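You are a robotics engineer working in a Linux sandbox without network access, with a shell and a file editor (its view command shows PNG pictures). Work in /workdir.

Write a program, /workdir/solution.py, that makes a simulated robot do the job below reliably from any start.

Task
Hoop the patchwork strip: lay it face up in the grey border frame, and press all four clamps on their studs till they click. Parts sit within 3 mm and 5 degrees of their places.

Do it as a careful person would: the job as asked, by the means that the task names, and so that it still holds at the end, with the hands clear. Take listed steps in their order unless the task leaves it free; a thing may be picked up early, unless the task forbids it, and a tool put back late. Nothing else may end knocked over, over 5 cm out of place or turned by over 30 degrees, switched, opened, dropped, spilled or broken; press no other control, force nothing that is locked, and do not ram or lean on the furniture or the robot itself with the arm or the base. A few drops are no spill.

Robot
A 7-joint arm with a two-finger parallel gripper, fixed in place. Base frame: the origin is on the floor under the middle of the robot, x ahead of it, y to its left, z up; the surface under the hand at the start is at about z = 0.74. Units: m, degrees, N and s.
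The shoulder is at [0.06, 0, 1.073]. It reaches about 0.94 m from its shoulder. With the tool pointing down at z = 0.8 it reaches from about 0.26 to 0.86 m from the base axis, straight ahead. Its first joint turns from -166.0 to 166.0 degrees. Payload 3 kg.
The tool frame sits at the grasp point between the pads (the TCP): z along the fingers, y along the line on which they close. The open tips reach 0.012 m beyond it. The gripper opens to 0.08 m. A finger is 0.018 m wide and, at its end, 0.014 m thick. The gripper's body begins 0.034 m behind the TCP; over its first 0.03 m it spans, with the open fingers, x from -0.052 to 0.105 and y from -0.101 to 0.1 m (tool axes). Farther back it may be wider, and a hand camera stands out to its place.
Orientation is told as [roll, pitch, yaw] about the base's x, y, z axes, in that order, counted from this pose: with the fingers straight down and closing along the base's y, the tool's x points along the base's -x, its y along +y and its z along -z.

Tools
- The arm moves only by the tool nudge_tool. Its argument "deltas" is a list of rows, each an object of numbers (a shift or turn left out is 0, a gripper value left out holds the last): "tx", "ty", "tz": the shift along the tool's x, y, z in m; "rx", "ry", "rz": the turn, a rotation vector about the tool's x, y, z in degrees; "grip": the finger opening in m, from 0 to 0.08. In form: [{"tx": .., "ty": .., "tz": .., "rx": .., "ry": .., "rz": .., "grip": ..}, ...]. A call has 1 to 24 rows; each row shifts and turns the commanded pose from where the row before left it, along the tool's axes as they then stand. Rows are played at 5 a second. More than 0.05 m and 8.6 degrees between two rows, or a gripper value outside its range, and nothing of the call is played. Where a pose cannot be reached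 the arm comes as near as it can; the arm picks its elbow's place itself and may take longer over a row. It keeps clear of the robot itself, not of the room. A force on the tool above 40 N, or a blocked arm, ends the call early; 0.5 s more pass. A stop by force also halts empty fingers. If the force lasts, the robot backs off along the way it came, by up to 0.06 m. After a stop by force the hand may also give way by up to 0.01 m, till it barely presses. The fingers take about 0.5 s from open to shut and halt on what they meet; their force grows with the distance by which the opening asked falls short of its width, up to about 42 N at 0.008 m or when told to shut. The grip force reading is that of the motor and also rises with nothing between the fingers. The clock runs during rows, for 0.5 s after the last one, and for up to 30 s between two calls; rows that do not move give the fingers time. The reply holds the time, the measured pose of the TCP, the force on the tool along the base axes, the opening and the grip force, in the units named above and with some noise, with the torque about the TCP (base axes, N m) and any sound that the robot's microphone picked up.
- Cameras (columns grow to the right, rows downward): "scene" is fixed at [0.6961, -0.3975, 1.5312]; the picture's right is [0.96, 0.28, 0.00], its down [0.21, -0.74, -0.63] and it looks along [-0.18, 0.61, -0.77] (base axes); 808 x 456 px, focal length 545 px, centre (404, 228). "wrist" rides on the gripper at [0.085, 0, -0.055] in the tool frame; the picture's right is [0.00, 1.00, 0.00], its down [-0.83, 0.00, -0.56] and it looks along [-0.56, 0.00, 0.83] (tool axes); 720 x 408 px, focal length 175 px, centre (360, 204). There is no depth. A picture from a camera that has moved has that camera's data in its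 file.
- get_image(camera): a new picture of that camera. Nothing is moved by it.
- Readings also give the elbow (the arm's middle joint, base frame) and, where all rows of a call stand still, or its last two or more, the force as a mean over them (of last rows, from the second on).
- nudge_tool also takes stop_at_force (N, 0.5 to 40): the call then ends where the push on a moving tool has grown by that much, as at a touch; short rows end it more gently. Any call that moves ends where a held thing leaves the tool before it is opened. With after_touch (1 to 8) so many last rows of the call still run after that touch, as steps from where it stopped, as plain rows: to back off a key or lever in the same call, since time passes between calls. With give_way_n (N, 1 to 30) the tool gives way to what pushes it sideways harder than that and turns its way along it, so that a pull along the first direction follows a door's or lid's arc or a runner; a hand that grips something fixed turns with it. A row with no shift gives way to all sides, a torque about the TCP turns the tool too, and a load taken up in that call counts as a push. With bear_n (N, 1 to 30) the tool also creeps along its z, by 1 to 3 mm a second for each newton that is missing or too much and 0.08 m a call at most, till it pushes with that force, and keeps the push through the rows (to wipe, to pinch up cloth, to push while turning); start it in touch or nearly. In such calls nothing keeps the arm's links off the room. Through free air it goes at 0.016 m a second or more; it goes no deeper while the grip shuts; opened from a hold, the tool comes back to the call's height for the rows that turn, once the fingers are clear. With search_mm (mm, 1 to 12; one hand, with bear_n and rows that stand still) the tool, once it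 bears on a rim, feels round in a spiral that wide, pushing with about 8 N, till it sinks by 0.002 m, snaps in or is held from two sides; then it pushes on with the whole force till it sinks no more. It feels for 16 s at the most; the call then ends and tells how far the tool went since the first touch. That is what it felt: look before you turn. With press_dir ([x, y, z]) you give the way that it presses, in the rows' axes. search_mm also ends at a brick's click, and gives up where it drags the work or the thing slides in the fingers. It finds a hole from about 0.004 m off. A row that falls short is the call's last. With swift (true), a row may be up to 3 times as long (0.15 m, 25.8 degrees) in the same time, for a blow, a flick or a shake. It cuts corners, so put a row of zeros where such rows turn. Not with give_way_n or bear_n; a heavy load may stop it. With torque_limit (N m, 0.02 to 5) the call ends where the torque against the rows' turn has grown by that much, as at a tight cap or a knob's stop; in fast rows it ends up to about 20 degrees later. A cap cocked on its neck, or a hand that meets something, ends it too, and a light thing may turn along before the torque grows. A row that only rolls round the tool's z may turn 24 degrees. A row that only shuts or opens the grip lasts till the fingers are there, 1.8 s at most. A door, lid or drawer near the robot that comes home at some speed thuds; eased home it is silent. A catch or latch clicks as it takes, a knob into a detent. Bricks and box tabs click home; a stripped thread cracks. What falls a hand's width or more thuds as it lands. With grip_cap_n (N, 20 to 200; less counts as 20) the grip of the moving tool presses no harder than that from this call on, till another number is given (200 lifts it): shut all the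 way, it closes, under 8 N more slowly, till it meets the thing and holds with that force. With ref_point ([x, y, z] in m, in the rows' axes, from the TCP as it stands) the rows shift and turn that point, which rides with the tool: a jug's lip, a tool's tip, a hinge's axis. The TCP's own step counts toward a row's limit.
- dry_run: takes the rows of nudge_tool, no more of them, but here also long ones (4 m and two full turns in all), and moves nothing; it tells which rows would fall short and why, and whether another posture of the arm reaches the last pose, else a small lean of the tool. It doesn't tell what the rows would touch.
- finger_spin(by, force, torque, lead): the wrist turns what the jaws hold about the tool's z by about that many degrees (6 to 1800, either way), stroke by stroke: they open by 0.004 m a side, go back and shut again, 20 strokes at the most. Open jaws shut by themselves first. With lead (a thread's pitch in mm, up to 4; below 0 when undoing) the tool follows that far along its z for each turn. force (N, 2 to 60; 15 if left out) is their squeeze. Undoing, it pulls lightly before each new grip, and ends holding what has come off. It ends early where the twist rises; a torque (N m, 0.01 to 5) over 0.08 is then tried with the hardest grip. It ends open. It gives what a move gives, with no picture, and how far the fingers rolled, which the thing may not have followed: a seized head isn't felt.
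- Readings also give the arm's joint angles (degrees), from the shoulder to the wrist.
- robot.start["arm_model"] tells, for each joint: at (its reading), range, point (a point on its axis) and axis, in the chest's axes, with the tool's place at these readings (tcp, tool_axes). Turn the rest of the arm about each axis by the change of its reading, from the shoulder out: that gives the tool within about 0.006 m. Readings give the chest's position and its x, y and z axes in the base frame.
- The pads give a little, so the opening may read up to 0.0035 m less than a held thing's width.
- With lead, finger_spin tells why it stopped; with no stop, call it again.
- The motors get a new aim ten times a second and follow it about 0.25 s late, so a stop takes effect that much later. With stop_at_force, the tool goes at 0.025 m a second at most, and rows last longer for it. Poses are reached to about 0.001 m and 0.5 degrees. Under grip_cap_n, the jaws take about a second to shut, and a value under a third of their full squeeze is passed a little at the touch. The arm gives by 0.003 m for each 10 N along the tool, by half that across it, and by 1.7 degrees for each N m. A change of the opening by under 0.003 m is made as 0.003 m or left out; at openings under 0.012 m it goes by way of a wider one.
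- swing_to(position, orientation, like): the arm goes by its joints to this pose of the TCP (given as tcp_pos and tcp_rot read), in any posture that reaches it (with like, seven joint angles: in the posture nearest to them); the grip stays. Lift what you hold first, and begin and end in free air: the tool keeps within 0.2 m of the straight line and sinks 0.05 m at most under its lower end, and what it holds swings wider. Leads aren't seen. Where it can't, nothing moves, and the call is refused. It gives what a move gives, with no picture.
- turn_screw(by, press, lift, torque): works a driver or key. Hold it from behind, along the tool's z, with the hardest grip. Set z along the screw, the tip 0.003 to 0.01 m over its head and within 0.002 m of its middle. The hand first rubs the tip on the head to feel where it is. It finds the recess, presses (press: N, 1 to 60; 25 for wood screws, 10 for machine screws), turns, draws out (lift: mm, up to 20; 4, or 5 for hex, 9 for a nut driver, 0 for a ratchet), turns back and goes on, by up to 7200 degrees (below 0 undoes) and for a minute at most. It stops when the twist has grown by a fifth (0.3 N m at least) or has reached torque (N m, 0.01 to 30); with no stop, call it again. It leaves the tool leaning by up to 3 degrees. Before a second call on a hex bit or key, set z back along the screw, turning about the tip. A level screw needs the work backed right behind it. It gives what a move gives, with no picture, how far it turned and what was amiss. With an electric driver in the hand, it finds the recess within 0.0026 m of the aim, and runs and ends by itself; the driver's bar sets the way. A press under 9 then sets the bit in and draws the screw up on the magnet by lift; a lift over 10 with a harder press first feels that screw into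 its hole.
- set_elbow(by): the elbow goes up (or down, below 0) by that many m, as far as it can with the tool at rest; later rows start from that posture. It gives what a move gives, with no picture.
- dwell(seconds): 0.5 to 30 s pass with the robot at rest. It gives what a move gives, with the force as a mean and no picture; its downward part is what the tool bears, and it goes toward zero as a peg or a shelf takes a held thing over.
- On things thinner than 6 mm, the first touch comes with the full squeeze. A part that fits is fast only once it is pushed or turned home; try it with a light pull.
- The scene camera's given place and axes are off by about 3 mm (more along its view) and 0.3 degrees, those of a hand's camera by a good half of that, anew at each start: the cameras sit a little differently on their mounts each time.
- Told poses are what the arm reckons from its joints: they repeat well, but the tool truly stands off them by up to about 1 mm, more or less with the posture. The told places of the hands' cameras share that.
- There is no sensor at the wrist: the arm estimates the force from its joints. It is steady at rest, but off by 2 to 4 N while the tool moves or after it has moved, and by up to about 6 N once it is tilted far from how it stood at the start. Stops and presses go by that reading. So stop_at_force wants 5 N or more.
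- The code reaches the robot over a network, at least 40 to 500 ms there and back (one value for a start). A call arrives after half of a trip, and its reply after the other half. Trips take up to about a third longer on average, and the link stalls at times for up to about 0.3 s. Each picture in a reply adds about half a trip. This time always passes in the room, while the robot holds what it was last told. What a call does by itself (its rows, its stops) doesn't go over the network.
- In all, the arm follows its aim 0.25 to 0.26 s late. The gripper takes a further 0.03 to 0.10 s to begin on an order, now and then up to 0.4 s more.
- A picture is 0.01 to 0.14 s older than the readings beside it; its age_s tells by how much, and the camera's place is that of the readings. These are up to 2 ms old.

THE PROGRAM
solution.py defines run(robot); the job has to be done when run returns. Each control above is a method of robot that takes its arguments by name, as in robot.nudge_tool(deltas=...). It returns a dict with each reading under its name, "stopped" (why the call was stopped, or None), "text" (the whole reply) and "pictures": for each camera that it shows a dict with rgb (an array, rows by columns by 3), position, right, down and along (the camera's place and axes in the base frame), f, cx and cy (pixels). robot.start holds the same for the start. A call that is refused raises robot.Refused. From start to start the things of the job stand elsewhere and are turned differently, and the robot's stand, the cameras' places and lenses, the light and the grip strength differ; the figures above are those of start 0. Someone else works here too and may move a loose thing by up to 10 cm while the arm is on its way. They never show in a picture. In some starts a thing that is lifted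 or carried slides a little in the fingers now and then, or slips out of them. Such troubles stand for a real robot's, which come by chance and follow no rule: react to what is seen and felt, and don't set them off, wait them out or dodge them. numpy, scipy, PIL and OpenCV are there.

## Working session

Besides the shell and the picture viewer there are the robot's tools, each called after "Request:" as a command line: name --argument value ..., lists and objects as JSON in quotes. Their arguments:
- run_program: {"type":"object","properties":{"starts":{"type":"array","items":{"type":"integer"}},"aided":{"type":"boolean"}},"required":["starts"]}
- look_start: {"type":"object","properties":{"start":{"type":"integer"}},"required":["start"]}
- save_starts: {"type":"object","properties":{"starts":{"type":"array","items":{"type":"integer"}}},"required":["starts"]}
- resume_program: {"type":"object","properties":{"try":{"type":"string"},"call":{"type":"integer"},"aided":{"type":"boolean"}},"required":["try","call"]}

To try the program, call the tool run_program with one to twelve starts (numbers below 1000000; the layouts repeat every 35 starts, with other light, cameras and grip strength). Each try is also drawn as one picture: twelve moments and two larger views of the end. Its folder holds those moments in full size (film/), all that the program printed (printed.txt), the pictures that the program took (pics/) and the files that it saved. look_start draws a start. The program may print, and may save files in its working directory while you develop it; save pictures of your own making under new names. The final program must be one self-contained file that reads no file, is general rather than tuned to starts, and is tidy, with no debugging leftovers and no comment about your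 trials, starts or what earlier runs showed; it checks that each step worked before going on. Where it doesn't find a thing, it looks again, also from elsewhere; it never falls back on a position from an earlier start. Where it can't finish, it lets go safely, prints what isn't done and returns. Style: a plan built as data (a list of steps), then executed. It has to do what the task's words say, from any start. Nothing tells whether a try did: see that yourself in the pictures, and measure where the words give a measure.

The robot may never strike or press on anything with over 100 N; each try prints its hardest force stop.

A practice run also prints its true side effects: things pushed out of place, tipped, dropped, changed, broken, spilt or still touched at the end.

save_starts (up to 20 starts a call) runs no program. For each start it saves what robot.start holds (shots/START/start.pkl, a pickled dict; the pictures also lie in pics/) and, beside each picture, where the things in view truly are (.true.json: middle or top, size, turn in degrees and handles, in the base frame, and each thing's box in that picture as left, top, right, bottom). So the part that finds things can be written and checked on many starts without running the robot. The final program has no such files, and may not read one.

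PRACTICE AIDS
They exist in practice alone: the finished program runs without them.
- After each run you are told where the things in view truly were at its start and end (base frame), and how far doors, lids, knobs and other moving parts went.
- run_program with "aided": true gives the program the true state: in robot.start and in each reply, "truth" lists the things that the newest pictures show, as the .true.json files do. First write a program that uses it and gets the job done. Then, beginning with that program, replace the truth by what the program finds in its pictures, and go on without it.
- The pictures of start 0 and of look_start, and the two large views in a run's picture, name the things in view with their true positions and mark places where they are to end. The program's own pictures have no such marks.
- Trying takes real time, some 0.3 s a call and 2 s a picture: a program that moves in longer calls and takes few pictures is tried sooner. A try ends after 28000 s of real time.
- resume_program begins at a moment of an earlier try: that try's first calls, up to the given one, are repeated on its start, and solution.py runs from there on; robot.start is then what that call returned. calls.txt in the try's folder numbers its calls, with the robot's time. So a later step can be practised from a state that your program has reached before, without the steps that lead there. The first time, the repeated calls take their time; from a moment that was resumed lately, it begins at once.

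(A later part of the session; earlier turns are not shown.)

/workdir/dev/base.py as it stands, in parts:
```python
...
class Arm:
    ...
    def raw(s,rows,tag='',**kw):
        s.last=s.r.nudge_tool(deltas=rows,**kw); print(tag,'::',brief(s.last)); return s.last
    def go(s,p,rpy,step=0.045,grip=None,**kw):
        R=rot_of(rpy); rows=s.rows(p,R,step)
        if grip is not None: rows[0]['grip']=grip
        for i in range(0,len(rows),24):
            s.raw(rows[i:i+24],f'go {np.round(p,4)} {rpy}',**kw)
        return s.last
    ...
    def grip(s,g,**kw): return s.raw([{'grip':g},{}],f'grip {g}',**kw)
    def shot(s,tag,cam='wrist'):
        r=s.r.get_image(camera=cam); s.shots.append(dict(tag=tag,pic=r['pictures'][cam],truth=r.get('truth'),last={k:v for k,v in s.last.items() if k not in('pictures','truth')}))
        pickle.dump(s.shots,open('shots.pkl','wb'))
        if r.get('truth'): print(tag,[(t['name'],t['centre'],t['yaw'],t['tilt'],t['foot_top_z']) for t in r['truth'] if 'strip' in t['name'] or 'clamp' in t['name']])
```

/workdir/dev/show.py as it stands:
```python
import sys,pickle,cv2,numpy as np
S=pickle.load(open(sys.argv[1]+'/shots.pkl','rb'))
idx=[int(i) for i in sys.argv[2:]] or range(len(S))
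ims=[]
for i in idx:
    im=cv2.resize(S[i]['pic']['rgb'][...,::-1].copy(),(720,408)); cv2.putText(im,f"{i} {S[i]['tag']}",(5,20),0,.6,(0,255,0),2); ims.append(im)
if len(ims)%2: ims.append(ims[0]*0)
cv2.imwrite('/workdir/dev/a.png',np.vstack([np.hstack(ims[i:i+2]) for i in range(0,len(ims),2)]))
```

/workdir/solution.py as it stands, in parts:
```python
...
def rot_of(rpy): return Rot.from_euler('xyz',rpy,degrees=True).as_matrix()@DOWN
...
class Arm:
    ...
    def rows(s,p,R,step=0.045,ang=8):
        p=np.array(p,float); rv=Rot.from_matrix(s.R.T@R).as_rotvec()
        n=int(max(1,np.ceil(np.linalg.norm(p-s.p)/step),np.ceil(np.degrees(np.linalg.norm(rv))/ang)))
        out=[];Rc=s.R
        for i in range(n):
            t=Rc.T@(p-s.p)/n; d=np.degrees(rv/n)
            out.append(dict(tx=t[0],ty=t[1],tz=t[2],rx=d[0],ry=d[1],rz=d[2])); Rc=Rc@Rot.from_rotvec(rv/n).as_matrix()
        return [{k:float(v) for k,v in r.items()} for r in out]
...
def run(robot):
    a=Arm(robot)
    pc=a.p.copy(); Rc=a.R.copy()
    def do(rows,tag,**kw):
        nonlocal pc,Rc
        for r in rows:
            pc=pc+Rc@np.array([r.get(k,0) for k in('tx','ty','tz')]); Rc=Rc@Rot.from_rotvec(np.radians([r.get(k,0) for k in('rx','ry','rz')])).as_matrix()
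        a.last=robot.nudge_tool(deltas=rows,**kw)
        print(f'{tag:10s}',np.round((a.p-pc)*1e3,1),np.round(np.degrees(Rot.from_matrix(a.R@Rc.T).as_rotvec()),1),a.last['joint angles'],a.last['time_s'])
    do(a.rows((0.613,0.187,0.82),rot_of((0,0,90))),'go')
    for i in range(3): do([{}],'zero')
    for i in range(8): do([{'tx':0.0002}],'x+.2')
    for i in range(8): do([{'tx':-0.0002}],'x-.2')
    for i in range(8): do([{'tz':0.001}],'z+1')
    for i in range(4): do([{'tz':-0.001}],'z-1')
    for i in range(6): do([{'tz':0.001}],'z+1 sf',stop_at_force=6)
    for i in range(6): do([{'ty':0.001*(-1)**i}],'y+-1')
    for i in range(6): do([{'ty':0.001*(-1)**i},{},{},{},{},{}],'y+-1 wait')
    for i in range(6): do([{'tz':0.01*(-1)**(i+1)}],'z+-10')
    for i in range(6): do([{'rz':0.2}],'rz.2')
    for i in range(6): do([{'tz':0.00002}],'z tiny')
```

```bash
cd /workdir; cat runs/006_start0/printed.txt
```

```text
go         [-0.6  0.3 -0.5] [-0.   0.1  0.5] [10.8, 29.0, 7.6, 119.6, -7.0, 31.9, -67.0] 3.0
zero       [-0.7  0.6 -0.3] [0.1 0.  0.2] [10.9, 28.9, 7.6, 119.7, -6.9, 31.8, -66.8] 4.0
zero       [-0.7  0.6 -0.2] [0.1 0.  0.2] [10.9, 28.9, 7.6, 119.7, -6.9, 31.8, -66.8] 4.9
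zero       [-0.7  0.6 -0.2] [0.1 0.  0.2] [10.9, 28.9, 7.6, 119.7, -6.9, 31.8, -66.8] 5.8
x+.2       [-0.7  0.8 -0.3] [0.1 0.  0.2] [10.9, 28.9, 7.6, 119.7, -6.9, 31.8, -66.8] 6.7
x+.2       [-0.7  0.  -0.5] [0.1 0.  0.2] [10.8, 28.9, 7.6, 119.7, -6.9, 31.8, -66.9] 7.7
x+.2       [-0.7  0.3 -0.5] [0.1 0.  0.2] [10.8, 28.9, 7.6, 119.7, -6.9, 31.8, -66.9] 8.6
x+.2       [-0.7  0.5 -0.5] [0.1 0.  0.2] [10.8, 28.9, 7.6, 119.7, -6.9, 31.8, -66.9] 9.5
x+.2       [-0.7  0.7 -0.5] [0.1 0.  0.2] [10.8, 28.9, 7.6, 119.7, -6.9, 31.8, -66.9] 10.4
x+.2       [-0.7  0.9 -0.5] [0.1 0.  0.2] [10.8, 28.9, 7.6, 119.7, -6.9, 31.8, -66.9] 11.3
x+.2       [-0.2  0.  -0.4] [0.1 0.  0.2] [10.7, 28.9, 7.6, 119.7, -6.9, 31.8, -67.0] 12.2
x+.2       [-0.3  0.3 -0.4] [0.1 0.  0.2] [10.7, 28.9, 7.6, 119.7, -6.9, 31.8, -67.0] 13.1
x-.2       [-0.3  0.1 -0.4] [0.1 0.  0.2] [10.7, 28.9, 7.6, 119.7, -6.9, 31.8, -67.0] 14.1
x-.2       [-0.3 -0.1 -0.4] [0.1 0.  0.2] [10.7, 28.9, 7.6, 119.7, -6.9, 31.8, -67.0] 15.0
x-.2       [-0.5  0.7 -0.3] [0.1 0.  0.2] [10.8, 28.9, 7.6, 119.7, -6.9, 31.8, -66.9] 15.9
x-.2       [-0.5  0.4 -0.3] [0.1 0.  0.2] [10.8, 28.9, 7.6, 119.7, -6.9, 31.8, -66.9] 16.8
x-.2       [-0.4  0.2 -0.3] [0.1 0.  0.2] [10.8, 28.9, 7.6, 119.7, -6.9, 31.8, -66.9] 17.7
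x-.2       [-0.5  0.  -0.3] [0.1 0.  0.2] [10.8, 28.9, 7.6, 119.7, -6.9, 31.8, -66.9] 18.6
x-.2       [-0.4 -0.2 -0.3] [0.1 0.  0.2] [10.8, 28.9, 7.6, 119.7, -6.9, 31.8, -66.9] 19.6
x-.2       [-0.7  0.8 -0.3] [0.1 0.  0.2] [10.9, 28.9, 7.6, 119.7, -6.9, 31.8, -66.7] 20.5
z+1        [-0.6  0.6 -0.3] [0.1 0.  0.2] [10.9, 29.1, 7.6, 119.7, -6.9, 31.7, -66.7] 21.4
z+1        [-0.8  0.6 -0.2] [0.1 0.  0.2] [10.9, 29.2, 7.6, 119.7, -7.0, 31.6, -66.7] 22.3
z+1        [-0.8  0.5 -0.5] [0.1 0.  0.2] [10.9, 29.3, 7.6, 119.6, -7.0, 31.5, -66.7] 23.2
z+1        [-0.9  0.7 -0.4] [0.1 0.  0.2] [10.9, 29.4, 7.6, 119.6, -7.0, 31.4, -66.7] 24.2
z+1        [-0.7  0.5 -0.5] [0.1 0.  0.2] [10.9, 29.6, 7.5, 119.6, -7.1, 31.3, -66.7] 25.1
z+1        [-0.6  0.6 -0.2] [0.1 0.  0.2] [10.9, 29.7, 7.5, 119.6, -7.1, 31.2, -66.6] 26.0
z+1        [-0.8  0.7 -0.4] [0.1 0.  0.2] [11.0, 29.8, 7.5, 119.5, -7.1, 31.1, -66.6] 26.9
z+1        [-0.8  0.5 -0.5] [0.1 0.  0.2] [11.0, 30.0, 7.5, 119.5, -7.1, 31.0, -66.6] 27.8
z-1        [-0.8  0.7 -0. ] [0.1 0.  0.2] [10.9, 29.8, 7.5, 119.5, -7.1, 31.1, -66.6] 28.8
z-1        [-0.7  0.6 -0.2] [0.1 0.  0.2] [10.9, 29.7, 7.5, 119.6, -7.1, 31.2, -66.6] 29.7
z-1        [-0.8  0.3 -0.4] [0.1 0.  0.2] [10.9, 29.6, 7.6, 119.6, -7.1, 31.3, -66.6] 30.6
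z-1        [-0.8  0.5 -0.1] [0.1 0.  0.2] [10.9, 29.4, 7.6, 119.6, -7.0, 31.4, -66.7] 31.6
z+1 sf     [-0.7  0.6 -0.4] [0.1 0.  0.2] [10.9, 29.6, 7.6, 119.6, -7.1, 31.3, -66.6] 32.5
z+1 sf     [-0.6  0.6 -0.3] [0.1 0.  0.2] [10.9, 29.7, 7.6, 119.6, -7.1, 31.2, -66.6] 33.4
z+1 sf     [-0.8  0.5 -0.5] [0.1 0.  0.2] [10.9, 29.8, 7.5, 119.5, -7.1, 31.1, -66.6] 34.3
z+1 sf     [-0.9  0.6 -0.3] [0.1 0.  0.2] [10.9, 30.0, 7.5, 119.5, -7.2, 31.0, -66.6] 35.2
z+1 sf     [-0.7  0.6 -0.6] [0.1 0.  0.2] [11.0, 30.1, 7.5, 119.5, -7.2, 30.9, -66.5] 36.2
z+1 sf     [-0.8  0.7 -0.4] [0.1 0.  0.2] [11.0, 30.2, 7.5, 119.5, -7.2, 30.7, -66.5] 37.1
y+-1       [-0.5  0.3 -0. ] [0.1 0.  0.2] [11.0, 30.1, 7.5, 119.7, -7.2, 30.6, -66.5] 38.0
y+-1       [-0.6  0.7 -0.4] [0.1 0.  0.2] [11.0, 30.2, 7.5, 119.4, -7.2, 30.8, -66.5] 38.9
y+-1       [-0.6  0.5 -0.1] [0.1 0.  0.2] [10.9, 30.1, 7.5, 119.7, -7.2, 30.6, -66.5] 39.9
y+-1       [-0.5  0.5 -0.2] [0.1 0.  0.2] [11.0, 30.2, 7.5, 119.4, -7.2, 30.8, -66.5] 40.8
y+-1       [-0.6  0.4 -0.1] [0.1 0.  0.2] [10.9, 30.1, 7.5, 119.7, -7.3, 30.6, -66.5] 41.7
y+-1       [-0.7  0.7 -0.3] [0.1 0.  0.2] [10.9, 30.2, 7.5, 119.4, -7.2, 30.8, -66.5] 42.6
y+-1 wait  [-0.8  0.2 -0.3] [0.1 0.  0.2] [10.9, 30.1, 7.5, 119.7, -7.3, 30.7, -66.5] 44.6
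y+-1 wait  [-0.8  0.5 -0.2] [0.1 0.  0.2] [10.9, 30.2, 7.5, 119.5, -7.3, 30.8, -66.5] 46.5
y+-1 wait  [-0.6  0.3 -0.3] [0.1 0.  0.2] [10.9, 30.1, 7.5, 119.7, -7.3, 30.7, -66.5] 48.4
y+-1 wait  [-0.8  0.4 -0.3] [0.1 0.  0.2] [10.9, 30.2, 7.5, 119.5, -7.3, 30.8, -66.5] 50.3
y+-1 wait  [-0.8  0.1 -0.4] [0.1 0.  0.2] [10.9, 30.1, 7.5, 119.7, -7.3, 30.7, -66.5] 52.2
y+-1 wait  [-0.7  0.5  0.1] [0.1 0.  0.2] [10.9, 30.2, 7.5, 119.5, -7.3, 30.8, -66.5] 54.1
z+-10      [-0.9  0.4 -0.5] [0.1 0.  0.2] [10.7, 28.9, 7.8, 119.7, -7.0, 31.8, -66.7] 55.0
z+-10      [-0.7  0.6 -0. ] [0.1 0.  0.2] [10.9, 30.2, 7.6, 119.4, -7.3, 30.8, -66.5] 56.0
z+-10      [-0.9  0.5 -0.5] [0.1 0.  0.2] [10.6, 28.9, 7.9, 119.8, -7.1, 31.7, -66.6] 56.9
z+-10      [-0.3  0.3  0.2] [0.1 0.  0.2] [10.8, 30.2, 7.7, 119.4, -7.4, 30.8, -66.4] 57.8
z+-10      [-0.7  0.5 -0.2] [0.1 0.  0.2] [10.5, 28.9, 7.9, 119.7, -7.2, 31.8, -66.6] 58.8
z+-10      [-0.2  0.4 -0.2] [0.1 0.  0.2] [10.7, 30.2, 7.7, 119.4, -7.5, 30.8, -66.4] 59.7
rz.2       [-0.5  0.3 -0.3] [ 0.1 -0.  -0.1] [10.8, 30.2, 7.6, 119.4, -7.4, 30.8, -66.0] 60.6
rz.2       [-0.5  0.2 -0.3] [ 0.1 -0.   0.1] [10.8, 30.2, 7.6, 119.4, -7.4, 30.8, -66.0] 61.5
rz.2       [-0.5  0.2 -0.3] [ 0.1 -0.   0.3] [10.8, 30.2, 7.6, 119.4, -7.4, 30.8, -66.0] 62.4
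rz.2       [-0.5  0.3 -0.3] [ 0.1 -0.   0. ] [10.9, 30.2, 7.5, 119.4, -7.3, 30.8, -65.5] 63.4
rz.2       [-0.4  0.2 -0.3] [ 0.1 -0.   0.2] [10.9, 30.2, 7.5, 119.4, -7.3, 30.8, -65.5] 64.3
rz.2       [-0.5  0.3 -0.3] [ 0.1 -0.  -0.1] [11.0, 30.2, 7.4, 119.4, -7.2, 30.8, -65.1] 65.2
z tiny     [-0.4  0.2 -0.3] [ 0.1 -0.  -0.1] [11.0, 30.2, 7.4, 119.4, -7.2, 30.8, -65.1] 66.2
z tiny     [-0.5  0.2 -0.3] [ 0.1 -0.  -0.1] [11.0, 30.2, 7.4, 119.4, -7.2, 30.8, -65.1] 67.1
z tiny     [-0.5  0.2 -0.2] [ 0.1 -0.  -0.1] [11.0, 30.2, 7.4, 119.4, -7.2, 30.8, -65.1] 68.0
z tiny     [-0.5  0.2 -0.2] [ 0.1 -0.  -0.1] [11.0, 30.2, 7.4, 119.4, -7.2, 30.8, -65.1] 68.9
z tiny     [-0.5  0.2 -0.2] [ 0.1 -0.  -0.1] [11.0, 30.2, 7.4, 119.4, -7.2, 30.8, -65.1] 69.8
z tiny     [-0.5  0.2 -0.2] [ 0.1 -0.  -0.1] [11.0, 30.2, 7.4, 119.4, -7.2, 30.8, -65.1] 70.7
```

```bash
cd /workdir; python3 - <<'E'
s=open('solution.py').read()
s=s[:s.index("    do(a.rows((0.613")]
s+='''    do(a.rows((0.613,0.187,0.82),rot_of((0,0,60))),'go')
    do([{}],'zero')
    for i in range(10): do([{'tx':0.0002}],'x+.2')
    for i in range(10): do([{'tx':0.0022}],'x+2.2')
    for i in range(10): do([{'tx':0.003},{'tx':-0.0032}],'x+3-3.2')
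    for i in range(8): do([{'tx':0.0002,'tz':0.003*(-1)**i}],'x.2 z3')
    for i in range(8): do([{'tx':0.0002}],'x.2 giveway',give_way_n=10)
    for i in range(6): do([{'rz':1.2}],'rz1.2')
    for i in range(6): do([{'rx':1.2}],'rx1.2')
'''
s=s.replace("np.round((a.p-pc)*1e3,1),","np.round(Rc.T@(a.p-pc)*1e3,1),a.p,a.last['tcp_rot'],").replace(",a.last['joint angles'],a.last['time_s']","")
open('solution.py','w').write(s)
E
```

```text
(no output)
```

Request:
run_program --starts '[0]'

```text
start 0: the program ran to its end; ended at 59 s after 60 calls; force stops 0; side effects: none; picture: runs/007_start0/film.png
truly, at the start (base frame, m): patchwork strip middle [0.753, 0.187, 0.766], turned -90.0 degrees; long frame clamp middle [0.755, 0.401, 0.747], turned -30.0 degrees; long frame clamp middle [0.622, -0.051, 0.747], turned 145.0 degrees; short frame clamp middle [0.643, 0.386, 0.747], turned 150.0 degrees; short frame clamp middle [0.856, 0.038, 0.747], turned 47.0 degrees; thumb nut middle [0.58, -0.143, 0.762], turned -90.0 degrees; border frame middle [0.613, 0.187, 0.758], turned -90.0 degrees; number ring middle [0.632, -0.143, 0.76], turned -90.0 degrees; tension spring middle [0.684, -0.143, 0.766], turned -90.0 degrees; parts board middle [0.658, -0.143, 0.752], turned 0.0 degrees; spring cup middle [0.736, -0.143, 0.76], turned -90.0 degrees
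truly, at the end (base frame, m): patchwork strip middle [0.753, 0.187, 0.766], turned -90.0 degrees; long frame clamp middle [0.755, 0.401, 0.747], turned -30.0 degrees; long frame clamp middle [0.622, -0.051, 0.747], turned 145.0 degrees; short frame clamp middle [0.643, 0.386, 0.747], turned 150.0 degrees; short frame clamp middle [0.856, 0.038, 0.747], turned 47.0 degrees; border frame middle [0.613, 0.187, 0.758], turned -90.0 degrees; thumb nut middle [0.58, -0.143, 0.762], turned -90.0 degrees; number ring middle [0.632, -0.143, 0.76], turned -90.0 degrees; parts board middle [0.658, -0.143, 0.752], turned 0.0 degrees; tension spring middle [0.684, -0.143, 0.766], turned -90.0 degrees; spring cup middle [0.736, -0.143, 0.76], turned -90.0 degrees
0.8199] [0.0, 0.1, 59.9] [-0.1  0.1 -0.1]
x+3-3.2    [-0.2  0.6  0.4] [0.6016 0.1684 0.8196] [0.0, 0.1, 59.9] [-0.1  0.1 -0.1]
x.2 z3     [-0.2  0.8  0.1] [0.6013 0.1683 0.8169] [0.0, 0.1, 59.9] [-0.1  0.1 -0.1]
x.2 z3     [-0.4  0.7  0.1] [0.6014 0.1683 0.8199] [0.0, 0.1, 59.9] [-0.1  0.1 -0.1]
x.2 z3     [-0.7  0.6  0.4] [0.6015 0.1683 0.8166] [0.1, 0.1, 59.9] [-0.   0.1 -0.1]
x.2 z3     [-0.   0.   0.2] [0.6016 0.1673 0.8198] [0.0, 0.1, 59.9] [-0.1  0.1 -0.1]
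x.2 z3     [-0.4 -0.2  0.4] [0.6019 0.1673 0.8166] [0.0, 0.1, 59.9] [-0.1  0.1 -0.1]
x.2 z3     [0.4 0.6 0.4] [0.6007 0.1669 0.8196] [0.0, 0.1, 59.9] [-0.1  0.1 -0.1]
x.2 z3     [ 0.1  0.7 -0.1] [0.6007 0.167  0.8171] [0.1, 0.1, 59.9] [-0.   0.1 -0.1]
x.2 z3     [-0.2  0.9  0.5] [0.6005 0.1672 0.8195] [0.1, 0.1, 59.9] [-0.   0.1 -0.1]
x.2 giveway [-0.6  0.8  0.2] [0.6007 0.1673 0.8198] [0.0, 0.1, 59.9] [-0.1  0.1 -0.1]
x.2 giveway [ 0.  -0.   0.3] [0.601  0.1662 0.8197] [0.0, 0.1, 59.9] [-0.1  0.1 -0.1]
x.2 giveway [-0.2 -0.   0.3] [0.601  0.1662 0.8197] [0.0, 0.1, 59.9] [-0.1  0.1 -0.1]
x.2 giveway [-0.4 -0.   0.3] [0.601  0.1662 0.8197] [0.0, 0.1, 59.9] [-0.1  0.1 -0.1]
x.2 giveway [0.1 0.6 0.3] [0.6001 0.1659 0.8197] [0.0, 0.1, 59.9] [-0.1  0.1 -0.1]
x.2 giveway [-0.2  0.7  0.3] [0.6001 0.166  0.8197] [0.1, 0.1, 59.9] [-0.   0.1 -0.1]
x.2 giveway [-0.4  0.7  0.3] [0.6001 0.166  0.8197] [0.0, 0.1, 59.9] [-0.1  0.1 -0.1]
x.2 giveway [-0.6  0.7  0.3] [0.6001 0.166  0.8197] [0.1, 0.1, 59.9] [-0.   0.1 -0.1]
rz1.2      [-0.5  0.6  0.4] [0.6001 0.1659 0.8196] [0.0, 0.1, 58.8] [-0.1  0.1  0. ]
rz1.2      [-0.5  0.7  0.3] [0.6001 0.166  0.8197] [0.0, 0.1, 57.9] [-0.1  0.1  0.3]
rz1.2      [-0.4  0.7  0.3] [0.6001 0.1659 0.8197] [0.0, 0.1, 56.5] [-0.1  0.1  0.1]
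rz1.2      [-0.3  0.6  0.3] [0.6001 0.1658 0.8197] [0.0, 0.1, 55.1] [-0.1  0.1 -0.1]
rz1.2      [-0.4  0.7  0.3] [0.6001 0.1659 0.8197] [0.0, 0.1, 54.1] [-0.1  0.1  0.1]
rz1.2      [-0.3  0.6  0.3] [0.6001 0.1658 0.8197] [0.0, 0.1, 52.8] [-0.1  0.1  0. ]
rx1.2      [0.3 0.1 0.2] [0.6002 0.165  0.8198] [-1.2, -0.1, 52.8] [ 0.1 -0.1  0. ]
rx1.2      [0.2 0.7 0.4] [0.5997 0.1654 0.8196] [-2.3, 0.1, 52.8] [-0.   0.1 -0. ]
rx1.2      [-0.2  1.   0.5] [0.5997 0.1659 0.8194] [-3.6, 0.1, 52.8] [-0.1  0.1  0. ]
rx1.2      [0.2 0.5 0.5] [0.5999 0.1653 0.8195] [-4.7, -0.1, 52.8] [0.1 0.  0. ]
rx1.2      [0.  0.6 0.2] [0.5999 0.1655 0.8197] [-5.8, 0.1, 52.8] [ 0.   0.2 -0. ]
rx1.2      [0.1 1.4 0.4] [0.5993 0.1659 0.8194] [-7.2, -0.1, 52.8] [ 0.1 -0.1  0. ]
```

```bash
cd /workdir; head -32 runs/007_start0/printed.txt
```

```text
go         [-0.2  0.5  0.4] [0.6127 0.1874 0.8196] [0.1, 0.2, 60.0] [-0.1  0.2 -0. ]
zero       [0.3 0.4 0.3] [0.6125 0.1869 0.8197] [0.0, 0.1, 59.9] [-0.1  0.1 -0.1]
x+.2       [0.  0.3 0.3] [0.6126 0.187  0.8197] [0.0, 0.1, 59.9] [-0.1  0.1 -0.1]
x+.2       [-0.1  0.4  0.3] [0.6125 0.187  0.8197] [0.0, 0.1, 59.9] [-0.1  0.1 -0.1]
x+.2       [-0.3  0.3  0.3] [0.6126 0.1869 0.8197] [0.0, 0.1, 59.9] [-0.1  0.1 -0.1]
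x+.2       [-0.6  0.3  0.3] [0.6126 0.187  0.8197] [0.0, 0.1, 59.9] [-0.1  0.1 -0.1]
x+.2       [-0.7  0.4  0.3] [0.6125 0.1869 0.8197] [0.0, 0.1, 59.9] [-0.1  0.1 -0.1]
x+.2       [-0.9  0.4  0.3] [0.6125 0.187  0.8197] [0.0, 0.1, 59.9] [-0.1  0.1 -0.1]
x+.2       [0.4 0.5 0.3] [0.6117 0.1857 0.8197] [0.0, 0.1, 59.9] [-0.1  0.1 -0.1]
x+.2       [0.1 0.4 0.3] [0.6118 0.1857 0.8197] [0.0, 0.1, 59.9] [-0.1  0.1 -0.1]
x+.2       [-0.1  0.4  0.3] [0.6118 0.1857 0.8197] [0.0, 0.1, 59.9] [-0.1  0.1 -0.1]
x+.2       [-0.3  0.4  0.3] [0.6118 0.1857 0.8197] [0.0, 0.1, 59.9] [-0.1  0.1 -0.1]
x+2.2      [-0.1  0.7  0.4] [0.6103 0.1838 0.8196] [0.0, 0.1, 59.9] [-0.1  0.1 -0.1]
x+2.2      [-0.3  0.8  0.4] [0.6093 0.1821 0.8196] [0.0, 0.1, 59.9] [-0.1  0.1 -0.1]
x+2.2      [-0.4 -0.1  0.5] [0.609  0.1798 0.8195] [0.0, 0.1, 59.9] [-0.1  0.1 -0.1]
x+2.2      [-0.1  0.7  0.5] [0.607  0.1781 0.8195] [0.0, 0.1, 59.9] [-0.1  0.1 -0.1]
x+2.2      [-0.3  0.   0.4] [0.6066 0.176  0.8196] [0.0, 0.1, 59.9] [-0.1  0.1 -0.1]
x+2.2      [-0.4  0.7  0.4] [0.605  0.1745 0.8196] [0.0, 0.1, 59.9] [-0.1  0.1 -0.1]
x+2.2      [-0.2  0.4  0.4] [0.6041 0.1723 0.8196] [0.0, 0.0, 59.9] [ 0.   0.  -0.1]
x+2.2      [-0.4 -0.1  0.4] [0.6035 0.1703 0.8196] [0.0, 0.1, 59.9] [-0.1  0.1 -0.1]
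x+2.2      [-0.3  0.7  0.6] [0.6016 0.1687 0.8194] [0.0, 0.1, 59.9] [-0.1  0.1 -0.1]
x+2.2      [-0.2  0.8  0.7] [0.6004 0.1668 0.8193] [0.0, 0.1, 59.9] [-0.1  0.1 -0.1]
x+3-3.2    [0.2 0.5 0.3] [0.6006 0.1665 0.8197] [0.0, 0.1, 59.9] [-0.1  0.1 -0.1]
x+3-3.2    [-0.   0.2 -0. ] [0.601  0.1667 0.82  ] [0.0, 0.1, 59.9] [-0.1  0.1 -0.1]
x+3-3.2    [-0.   0.3  0.1] [0.6011 0.1669 0.8199] [0.0, 0.1, 59.9] [-0.1  0.1 -0.1]
x+3-3.2    [-0.3  0.7  0.3] [0.6009 0.1675 0.8197] [0.1, 0.1, 59.9] [-0.   0.1 -0.1]
x+3-3.2    [ 0.   0.9 -0. ] [0.6007 0.1675 0.82  ] [0.1, 0.1, 59.9] [-0.   0.1 -0.1]
x+3-3.2    [-0.3  0.2 -0.1] [0.6016 0.1676 0.8201] [0.0, 0.1, 59.9] [-0.1  0.1 -0.1]
x+3-3.2    [-0.1  0.3 -0.1] [0.6015 0.1677 0.8201] [0.0, 0.1, 59.9] [-0.1  0.1 -0.1]
x+3-3.2    [ 0.1  0.4 -0. ] [0.6014 0.1677 0.82  ] [0.0, 0.1, 59.9] [-0.1  0.1 -0.1]
x+3-3.2    [0.1 0.4 0.1] [0.6015 0.1679 0.8199] [0.0, 0.1, 59.9] [-0.1  0.1 -0.1]
x+3-3.2    [-0.2  0.6  0.4] [0.6016 0.1684 0.8196] [0.0, 0.1, 59.9] [-0.1  0.1 -0.1]
```

```bash
cd /workdir; cat runs/005_start0/calls.txt | sed -n 20,26p; cat dev/base.py > solution.py; cat >> solution.py <<'E'
def run(robot):
    a=Arm(robot)
    fx,fy=0.6135,0.187
    a.go((fx,fy,0.785),(0,0,90),grip=0.0)
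    a.go((fx,fy,0.765),(0,0,90),step=0.002,stop_at_force=5)
    a.shot('touch')
    a.raw([{'tx':-0.001}]*3,'slide')
    a.shot('slid')
    a.raw([{'tx':0.001}]*3,'slide')
    a.shot('slid back')
    a.go((fx,fy,0.82),(0,0,90),step=0.02)
    # long clamp
    c=(0.622,-0.051); yaw=145-180
    a.go((*c,0.82),(0,0,yaw),grip=0.04)
    a.shot('above long')
    a.go((*c,0.756),(0,0,yaw),step=0.02)
    a.shot('at long')
    a.grip(0.0,grip_cap_n=200)
    a.shot('held')
    a.go((*c,0.82),(0,0,yaw),step=0.02)
    t=(fx-0.0345,fy)
    a.go((*t,0.82),(0,0,90))
    a.go((*t,0.788),(0,0,90),step=0.01)
    a.shot('over studs')
    a.go((*t,0.768),(0,0,90),step=0.002,stop_at_force=8)
    a.shot('touch')
    for i in range(6):
        a.raw([{'tz':0.001},{'tz':0.001},{},{}],'push')
        if a.last['stopped'] or 'click' in a.last['text']: break
    a.shot('pushed')
    a.grip(0.03)
    a.go((*t,0.82),(0,0,90),step=0.02)
    a.shot('up')
    # short clamp
    c=(0.643,0.386); yaw=60
    a.go((*c,0.82),(0,0,yaw),grip=0.04)
    a.shot('above short')
    a.go((*c,0.756),(0,0,yaw),step=0.02)
    a.shot('at short')
    a.grip(0.0,grip_cap_n=200)
    a.shot('held')
    a.go((*c,0.82),(0,0,yaw),step=0.02)
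    t=(fx,fy+0.087)
    a.go((*t,0.82),(0,0,0))
    a.go((*t,0.788),(0,0,0),step=0.01)
    a.shot('over studs')
    a.go((*t,0.768),(0,0,0),step=0.002,stop_at_force=8)
    a.shot('touch')
    for i in range(6):
        a.raw([{'tz':0.001},{'tz':0.001},{},{}],'push')
        if a.last['stopped'] or 'click' in a.last['text']: break
    a.shot('pushed')
    a.grip(0.03)
    a.go((*t,0.82),(0,0,0),step=0.02)
    a.shot('up')
E
```

```text
20 22.4 s nudge_tool
21 22.6 s get_image
22 24.0 s nudge_tool
23 24.2 s get_image
24 25.7 s nudge_tool
25 25.9 s get_image
26 29.2 s nudge_tool
```

Request:
resume_program --try "runs/005_start0" --call 24 --aided true

```text
start 0: the program ran to its end; ended at 92 s after 52 calls; force stops 0; side effects: none; picture: runs/008_start0/film.png
truly, at the start (base frame, m): patchwork strip middle [0.753, 0.187, 0.766], turned -90.0 degrees; long frame clamp middle [0.755, 0.401, 0.747], turned -30.0 degrees; long frame clamp middle [0.622, -0.051, 0.747], turned 145.0 degrees; short frame clamp middle [0.643, 0.386, 0.747], turned 150.0 degrees; short frame clamp middle [0.856, 0.038, 0.747], turned 47.0 degrees; thumb nut middle [0.58, -0.143, 0.762], turned -90.0 degrees; border frame middle [0.613, 0.187, 0.758], turned -90.0 degrees; number ring middle [0.632, -0.143, 0.76], turned -90.0 degrees; tension spring middle [0.684, -0.143, 0.766], turned -90.0 degrees; parts board middle [0.658, -0.143, 0.752], turned 0.0 degrees; spring cup middle [0.736, -0.143, 0.76], turned -90.0 degrees
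truly, at the end (base frame, m): patchwork strip middle [0.613, 0.187, 0.758], turned -90.0 degrees; long frame clamp middle [0.755, 0.401, 0.747], turned -30.0 degrees; long frame clamp middle [0.579, 0.188, 0.767], turned -90.0 degrees; short frame clamp middle [0.613, 0.274, 0.765], turned 90.0 degrees; short frame clamp middle [0.856, 0.038, 0.747], turned 47.0 degrees; border frame middle [0.613, 0.188, 0.758], turned -90.0 degrees; number ring middle [0.632, -0.143, 0.76], turned -90.0 degrees; thumb nut middle [0.58, -0.143, 0.762], turned -90.0 degrees; parts board middle [0.658, -0.143, 0.752], turned 0.0 degrees; tension spring middle [0.684, -0.143, 0.766], turned -90.0 degrees; spring cup middle [0.736, -0.143, 0.76], turned -90.0 degrees
 :: time_s: 81.1 | tcp_pos: [0.6141, 0.2744, 0.7821] | tcp_rot: [-0.1, -0.2, 0.0] | ft_force: [-0.4, 1.2, 3.1] | mean force: [-0.48, 1.26, 3.06] | moment: [-0.2, -0.1, 0.06] | finger_gap: 0.0211 | finger_force: 41.8
push :: time_s: 82.7 | tcp_pos: [0.6141, 0.2744, 0.7821] | tcp_rot: [-0.1, -0.2, 0.0] | ft_force: [-0.5, 2.1, 5.9] | mean force: [-0.51, 2.18, 5.85] | moment: [-0.19, -0.1, 0.05] | finger_gap: 0.0211 | finger_force: 41.5
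push :: time_s: 84.2 | tcp_pos: [0.6142, 0.2744, 0.782] | tcp_rot: [-0.1, -0.2, 0.0] | ft_force: [-2.0, 1.3, 9.8] | mean force: [-2.03, 1.32, 9.84] | moment: [-0.22, -0.01, 0.07] | finger_gap: 0.0211 | finger_force: 41.6
push :: time_s: 85.7 | tcp_pos: [0.6144, 0.2742, 0.7817] | tcp_rot: [-0.2, -0.2, 0.1] | ft_force: [-4.0, -1.3, 14.3] | mean force: [-3.74, -0.65, 14.04] | moment: [-0.28, -0.07, 0.11] | finger_gap: 0.0211 | finger_force: 41.9
push :: time_s: 87.2 | tcp_pos: [0.6145, 0.2742, 0.7817] | tcp_rot: [-0.2, -0.2, 0.1] | ft_force: [-5.6, -2.2, 18.5] | mean force: [-5.66, -2.25, 18.5] | moment: [-0.31, 0.03, 0.12] | finger_gap: 0.0211 | finger_force: 42.2
push :: time_s: 88.7 | tcp_pos: [0.6145, 0.2741, 0.7817] | tcp_rot: [-0.2, -0.2, 0.1] | ft_force: [-7.3, -3.1, 22.6] | mean force: [-7.34, -3.13, 22.65] | moment: [-0.32, 0.03, 0.1] | finger_gap: 0.0211 | finger_force: 41.8
pushed [('patchwork strip', [0.614, 0.187, 0.758], -90.0, 1, [0.755, 0.761]), ('long frame clamp', [0.755, 0.401, 0.747], -30.0, 0, [0.74, 0.754]), ('long frame clamp', [0.58, 0.188, 0.767], -90.0, 1, [0.759, 0.775]), ('short frame clamp', [0.613, 0.275, 0.772], 90.0, 0, [0.765, 0.779]), ('short frame clamp', [0.856, 0.038, 0.747], 47.0, 0, [0.74, 0.754])]
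grip 0.03 :: time_s: 90.2 | tcp_pos: [0.6129, 0.2744, 0.77] | tcp_rot: [-0.2, -0.1, -0.1] | ft_force: [-0.6, 0.9, 1.3] | mean force: [-1.08, 0.18, 2.62] | moment: [-0.08, -0.11, 0.12] | finger_gap: 0.03 | finger_force: 0.1 | heard: snap
go [0.6135 0.274  0.82  ] (0, 0, 0) :: time_s: 91.5 | tcp_pos: [0.6134, 0.274, 0.8204] | tcp_rot: [-0.1, -0.1, -0.1] | ft_force: [0.1, 1.6, -1.4] | moment: [-0.18, -0.06, 0.07] | finger_gap: 0.03 | finger_force: 0.1
up [('patchwork strip', [0.613, 0.187, 0.758], -90.0, 1, [0.755, 0.761]), ('long frame clamp', [0.755, 0.401, 0.747], -30.0, 0, [0.74, 0.754]), ('long frame clamp', [0.579, 0.188, 0.767], -90.0, 1, [0.759, 0.775]), ('short frame clamp', [0.613, 0.274, 0.765], 90.0, 0, [0.758, 0.772]), ('short frame clamp', [0.856, 0.038, 0.747], 47.0, 0, [0.74, 0.754])]
```

```bash
cd /workdir; cat > dev/pr.sh <<'E'
sed -e "s/ | moment: [^|]*|/ |/; s/ | mean force: [^|]*|/ |/; s/time_s: //; s/tcp_pos: //; s/tcp_rot: //; s/ft_force: /F/; s/finger_gap: /gap /; s/finger_force: /gf /; s/ frame clamp//g; s/patchwork //; s/('long', \[0.755, 0.401[^)]*), //; s/, ('short', \[0.856[^)]*)//" $1/printed.txt | cut -c1-300
E
sh dev/pr.sh runs/008_start0 | head -42; python3 dev/show.py runs/008_start0 0 3 5 6 8 9 12 13 14 16
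```

```text
go [0.6135 0.187  0.785 ] (0, 0, 90) :: 27.1 | [0.6133, 0.1866, 0.7856] | [-0.3, -0.1, 90.2] | F[-1.0, 1.4, -1.1] | gap 0.0374 | gf 0.1
go [0.6135 0.187  0.765 ] (0, 0, 90) :: 29.8 | [0.6134, 0.1869, 0.7717] | [0.2, 0.1, 90.2] | F[0.8, 1.3, -1.1] | gap 0.0 | gf 32.4 | stopped in row 10: the force on the tool changed by as much as was asked; the commanded pose now lies on the row's line, as far along as the tool got
touch [('strip', [0.614, 0.186, 0.758], -90.0, 1, [0.755, 0.761]), ('long', [0.622, -0.051, 0.747], 145.0, 0, [0.74, 0.754]), ('short', [0.643, 0.386, 0.747], 150.0, 0, [0.74, 0.754])]
slide :: 31.5 | [0.6138, 0.1895, 0.7718] | [0.2, 0.1, 90.2] | F[0.7, 0.5, -1.0] | gap 0.0 | gf 32.4
slid [('strip', [0.614, 0.186, 0.758], -90.0, 1, [0.755, 0.761]), ('long', [0.622, -0.051, 0.747], 145.0, 0, [0.74, 0.754]), ('short', [0.643, 0.386, 0.747], 150.0, 0, [0.74, 0.754])]
slide :: 33.1 | [0.6131, 0.1871, 0.7717] | [0.2, 0.1, 90.2] | F[0.4, 0.6, -0.8] | gap 0.0 | gf 32.8
slid back [('strip', [0.614, 0.186, 0.758], -90.0, 1, [0.755, 0.761]), ('long', [0.622, -0.051, 0.747], 145.0, 0, [0.74, 0.754]), ('short', [0.643, 0.386, 0.747], 150.0, 0, [0.74, 0.754])]
go [0.6135 0.187  0.82  ] (0, 0, 90) :: 34.8 | [0.613, 0.1867, 0.8199] | [-0.3, -0.1, 89.8] | F[-0.9, 1.3, 0.1] | gap 0.0 | gf 32.9
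go [ 0.622 -0.051  0.82 ] (0, 0, -35) :: 38.7 | [0.6234, -0.051, 0.82] | [0.0, 0.1, -34.9] | F[0.2, 1.8, -0.3] | gap 0.04 | gf 0.1
above long [('strip', [0.614, 0.186, 0.758], -90.0, 1, [0.755, 0.761]), ('long', [0.622, -0.051, 0.747], 145.0, 0, [0.74, 0.754]), ('short', [0.643, 0.386, 0.747], 150.0, 0, [0.74, 0.754])]
go [ 0.622 -0.051  0.756] (0, 0, -35) :: 40.5 | [0.6219, -0.0513, 0.7565] | [-0.1, 0.1, -34.7] | F[1.2, 0.3, 0.2] | gap 0.04 | gf 0.1
at long [('strip', [0.614, 0.186, 0.758], -90.0, 1, [0.755, 0.761]), ('long', [0.622, -0.051, 0.747], 145.0, 0, [0.74, 0.754]), ('short', [0.643, 0.386, 0.747], 150.0, 0, [0.74, 0.754])]
grip 0.0 :: 42.2 | [0.6217, -0.0513, 0.7563] | [-0.1, 0.1, -34.7] | F[1.4, 0.3, 0.0] | gap 0.0211 | gf 41.9
held [('strip', [0.614, 0.186, 0.758], -90.0, 1, [0.755, 0.761]), ('long', [0.622, -0.051, 0.747], 145.0, 0, [0.74, 0.754]), ('short', [0.643, 0.386, 0.747], 150.0, 0, [0.74, 0.754])]
go [ 0.622 -0.051  0.82 ] (0, 0, -35) :: 44.1 | [0.6212, -0.0507, 0.8196] | [0.0, -0.1, -35.3] | F[-0.8, -0.8, -1.5] | gap 0.0211 | gf 42.0
go [0.579 0.187 0.82 ] (0, 0, 90) :: 48.0 | [0.5794, 0.1866, 0.8198] | [0.2, -0.2, 89.7] | F[0.3, -0.1, -1.0] | gap 0.0211 | gf 42.0
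go [0.579 0.187 0.788] (0, 0, 90) :: 49.5 | [0.5793, 0.1876, 0.788] | [-0.4, 0.2, 90.3] | F[-1.0, 2.0, -0.5] | gap 0.0211 | gf 41.7
over studs [('strip', [0.614, 0.186, 0.758], -90.0, 1, [0.755, 0.761]), ('long', [0.579, 0.188, 0.778], -90.0, 1, [0.771, 0.786]), ('short', [0.643, 0.386, 0.747], 150.0, 0, [0.74, 0.754])]
go [0.579 0.187 0.768] (0, 0, 90) :: 52.6 | [0.58, 0.1874, 0.776] | [0.0, 0.4, 90.2] | F[-0.6, -0.6, 5.6] | gap 0.0211 | gf 42.2 | stopped in row 10: the force on the tool changed by as much as was asked; the commanded pose now lies on the row's line, as far along as the tool got
touch [('strip', [0.614, 0.187, 0.758], -90.0, 1, [0.755, 0.761]), ('long', [0.58, 0.188, 0.767], -90.0, 1, [0.759, 0.775]), ('short', [0.643, 0.386, 0.747], 150.0, 0, [0.74, 0.754])]
push :: 54.5 | [0.5797, 0.1874, 0.776] | [0.0, 0.3, 90.0] | F[-0.3, 1.2, 5.8] | gap 0.0211 | gf 42.0
push :: 56.0 | [0.58, 0.1874, 0.7759] | [0.0, 0.4, 89.9] | F[-1.6, 0.5, 10.7] | gap 0.0211 | gf 41.7
push :: 57.5 | [0.5799, 0.1874, 0.7758] | [-0.2, 0.4, 89.9] | F[-1.3, 0.6, 14.5] | gap 0.0211 | gf 42.1
push :: 59.1 | [0.5798, 0.1876, 0.7755] | [0.0, 0.4, 89.9] | F[-2.4, 0.2, 18.2] | gap 0.0211 | gf 42.0
push :: 60.6 | [0.5799, 0.1876, 0.7755] | [0.0, 0.3, 89.9] | F[-3.8, -0.4, 21.5] | gap 0.0211 | gf 41.9
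push :: 62.1 | [0.5799, 0.1877, 0.7754] | [0.0, 0.2, 89.9] | F[-5.5, -1.0, 26.1] | gap 0.0211 | gf 41.9
pushed [('strip', [0.614, 0.187, 0.758], -90.0, 1, [0.755, 0.761]), ('long', [0.58, 0.188, 0.766], -90.0, 1, [0.758, 0.775]), ('short', [0.643, 0.386, 0.747], 150.0, 0, [0.74, 0.754])]
grip 0.03 :: 64.5 | [0.5801, 0.188, 0.7749] | [0.0, 0.1, 89.9] | F[-1.1, 1.5, 0.4] | gap 0.03 | gf 0.0
go [0.579 0.187 0.82 ] (0, 0, 90) :: 65.8 | [0.5775, 0.1855, 0.8093] | [0.0, 0.1, 89.9] | F[-0.4, 1.3, 0.6] | gap 0.03 | gf 0.1
up [('strip', [0.614, 0.187, 0.758], -90.0, 1, [0.755, 0.761]), ('long', [0.58, 0.188, 0.767], -90.0, 1, [0.759, 0.775]), ('short', [0.643, 0.386, 0.747], 150.0, 0, [0.74, 0.754])]
go [0.643 0.386 0.82 ] (0, 0, 60) :: 67.8 | [0.6429, 0.387, 0.82] | [0.2, 0.0, 59.9] | F[0.0, 1.1, 0.2] | gap 0.04 | gf 0.1
above short [('strip', [0.614, 0.187, 0.758], -90.0, 1, [0.755, 0.761]), ('long', [0.58, 0.188, 0.767], -90.0, 1, [0.759, 0.775]), ('short', [0.643, 0.386, 0.747], 150.0, 0, [0.74, 0.754])]
go [0.643 0.386 0.756] (0, 0, 60) :: 69.7 | [0.6437, 0.3859, 0.7563] | [0.1, -0.2, 60.2] | F[-0.8, 0.4, -0.8] | gap 0.04 | gf 0.1
at short [('strip', [0.614, 0.187, 0.758], -90.0, 1, [0.755, 0.761]), ('long', [0.58, 0.188, 0.767], -90.0, 1, [0.759, 0.775]), ('short', [0.643, 0.386, 0.747], 150.0, 0, [0.74, 0.754])]
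grip 0.0 :: 71.3 | [0.6436, 0.3858, 0.7563] | [0.1, -0.2, 60.2] | F[-0.5, 0.7, -1.0] | gap 0.0211 | gf 41.4
held [('strip', [0.614, 0.187, 0.758], -90.0, 1, [0.755, 0.761]), ('long', [0.58, 0.188, 0.767], -90.0, 1, [0.759, 0.775]), ('short', [0.643, 0.386, 0.747], 150.0, 0, [0.74, 0.754])]
go [0.643 0.386 0.82 ] (0, 0, 60) :: 73.2 | [0.6422, 0.3861, 0.8191] | [-0.2, 0.1, 60.2] | F[-1.2, 0.4, 0.0] | gap 0.0211 | gf 41.8
go [0.6135 0.274  0.82  ] (0, 0, 0) :: 75.5 | [0.6137, 0.2741, 0.8219] | [-0.1, 0.0, -0.1] | F[-0.6, 1.1, 0.2] | gap 0.0211 | gf 42.4
go [0.6135 0.274  0.788 ] (0, 0, 0) :: 77.0 | [0.6133, 0.2741, 0.7868] | [0.4, 0.0, 0.0] | F[-1.9, 2.0, -0.3] | gap 0.0211 | gf 41.8
over studs [('strip', [0.614, 0.187, 0.758], -90.0, 1, [0.755, 0.761]), ('long', [0.58, 0.188, 0.767], -90.0, 1, [0.759, 0.775]), ('short', [0.612, 0.275, 0.777], 90.0, 0, [0.77, 0.784])]
go [0.6135 0.274  0.768 ] (0, 0, 0) :: 79.2 | [0.6132, 0.275, 0.7826] | [-0.1, -0.1, 0.0] | F[-1.6, 1.9, 0.7] | gap 0.0211 | gf 41.9 | stopped in row 6: the force on the tool changed by as much as was asked; the commanded pose now lies on the row's line, as far along as the tool got
touch [('strip', [0.614, 0.187, 0.758], -90.0, 1, [0.755, 0.761]), ('long', [0.58, 0.188, 0.767], -90.0, 1, [0.759, 0.775]), ('short', [0.612, 0.276, 0.773], 90.0, 0, [0.766, 0.78])]
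```

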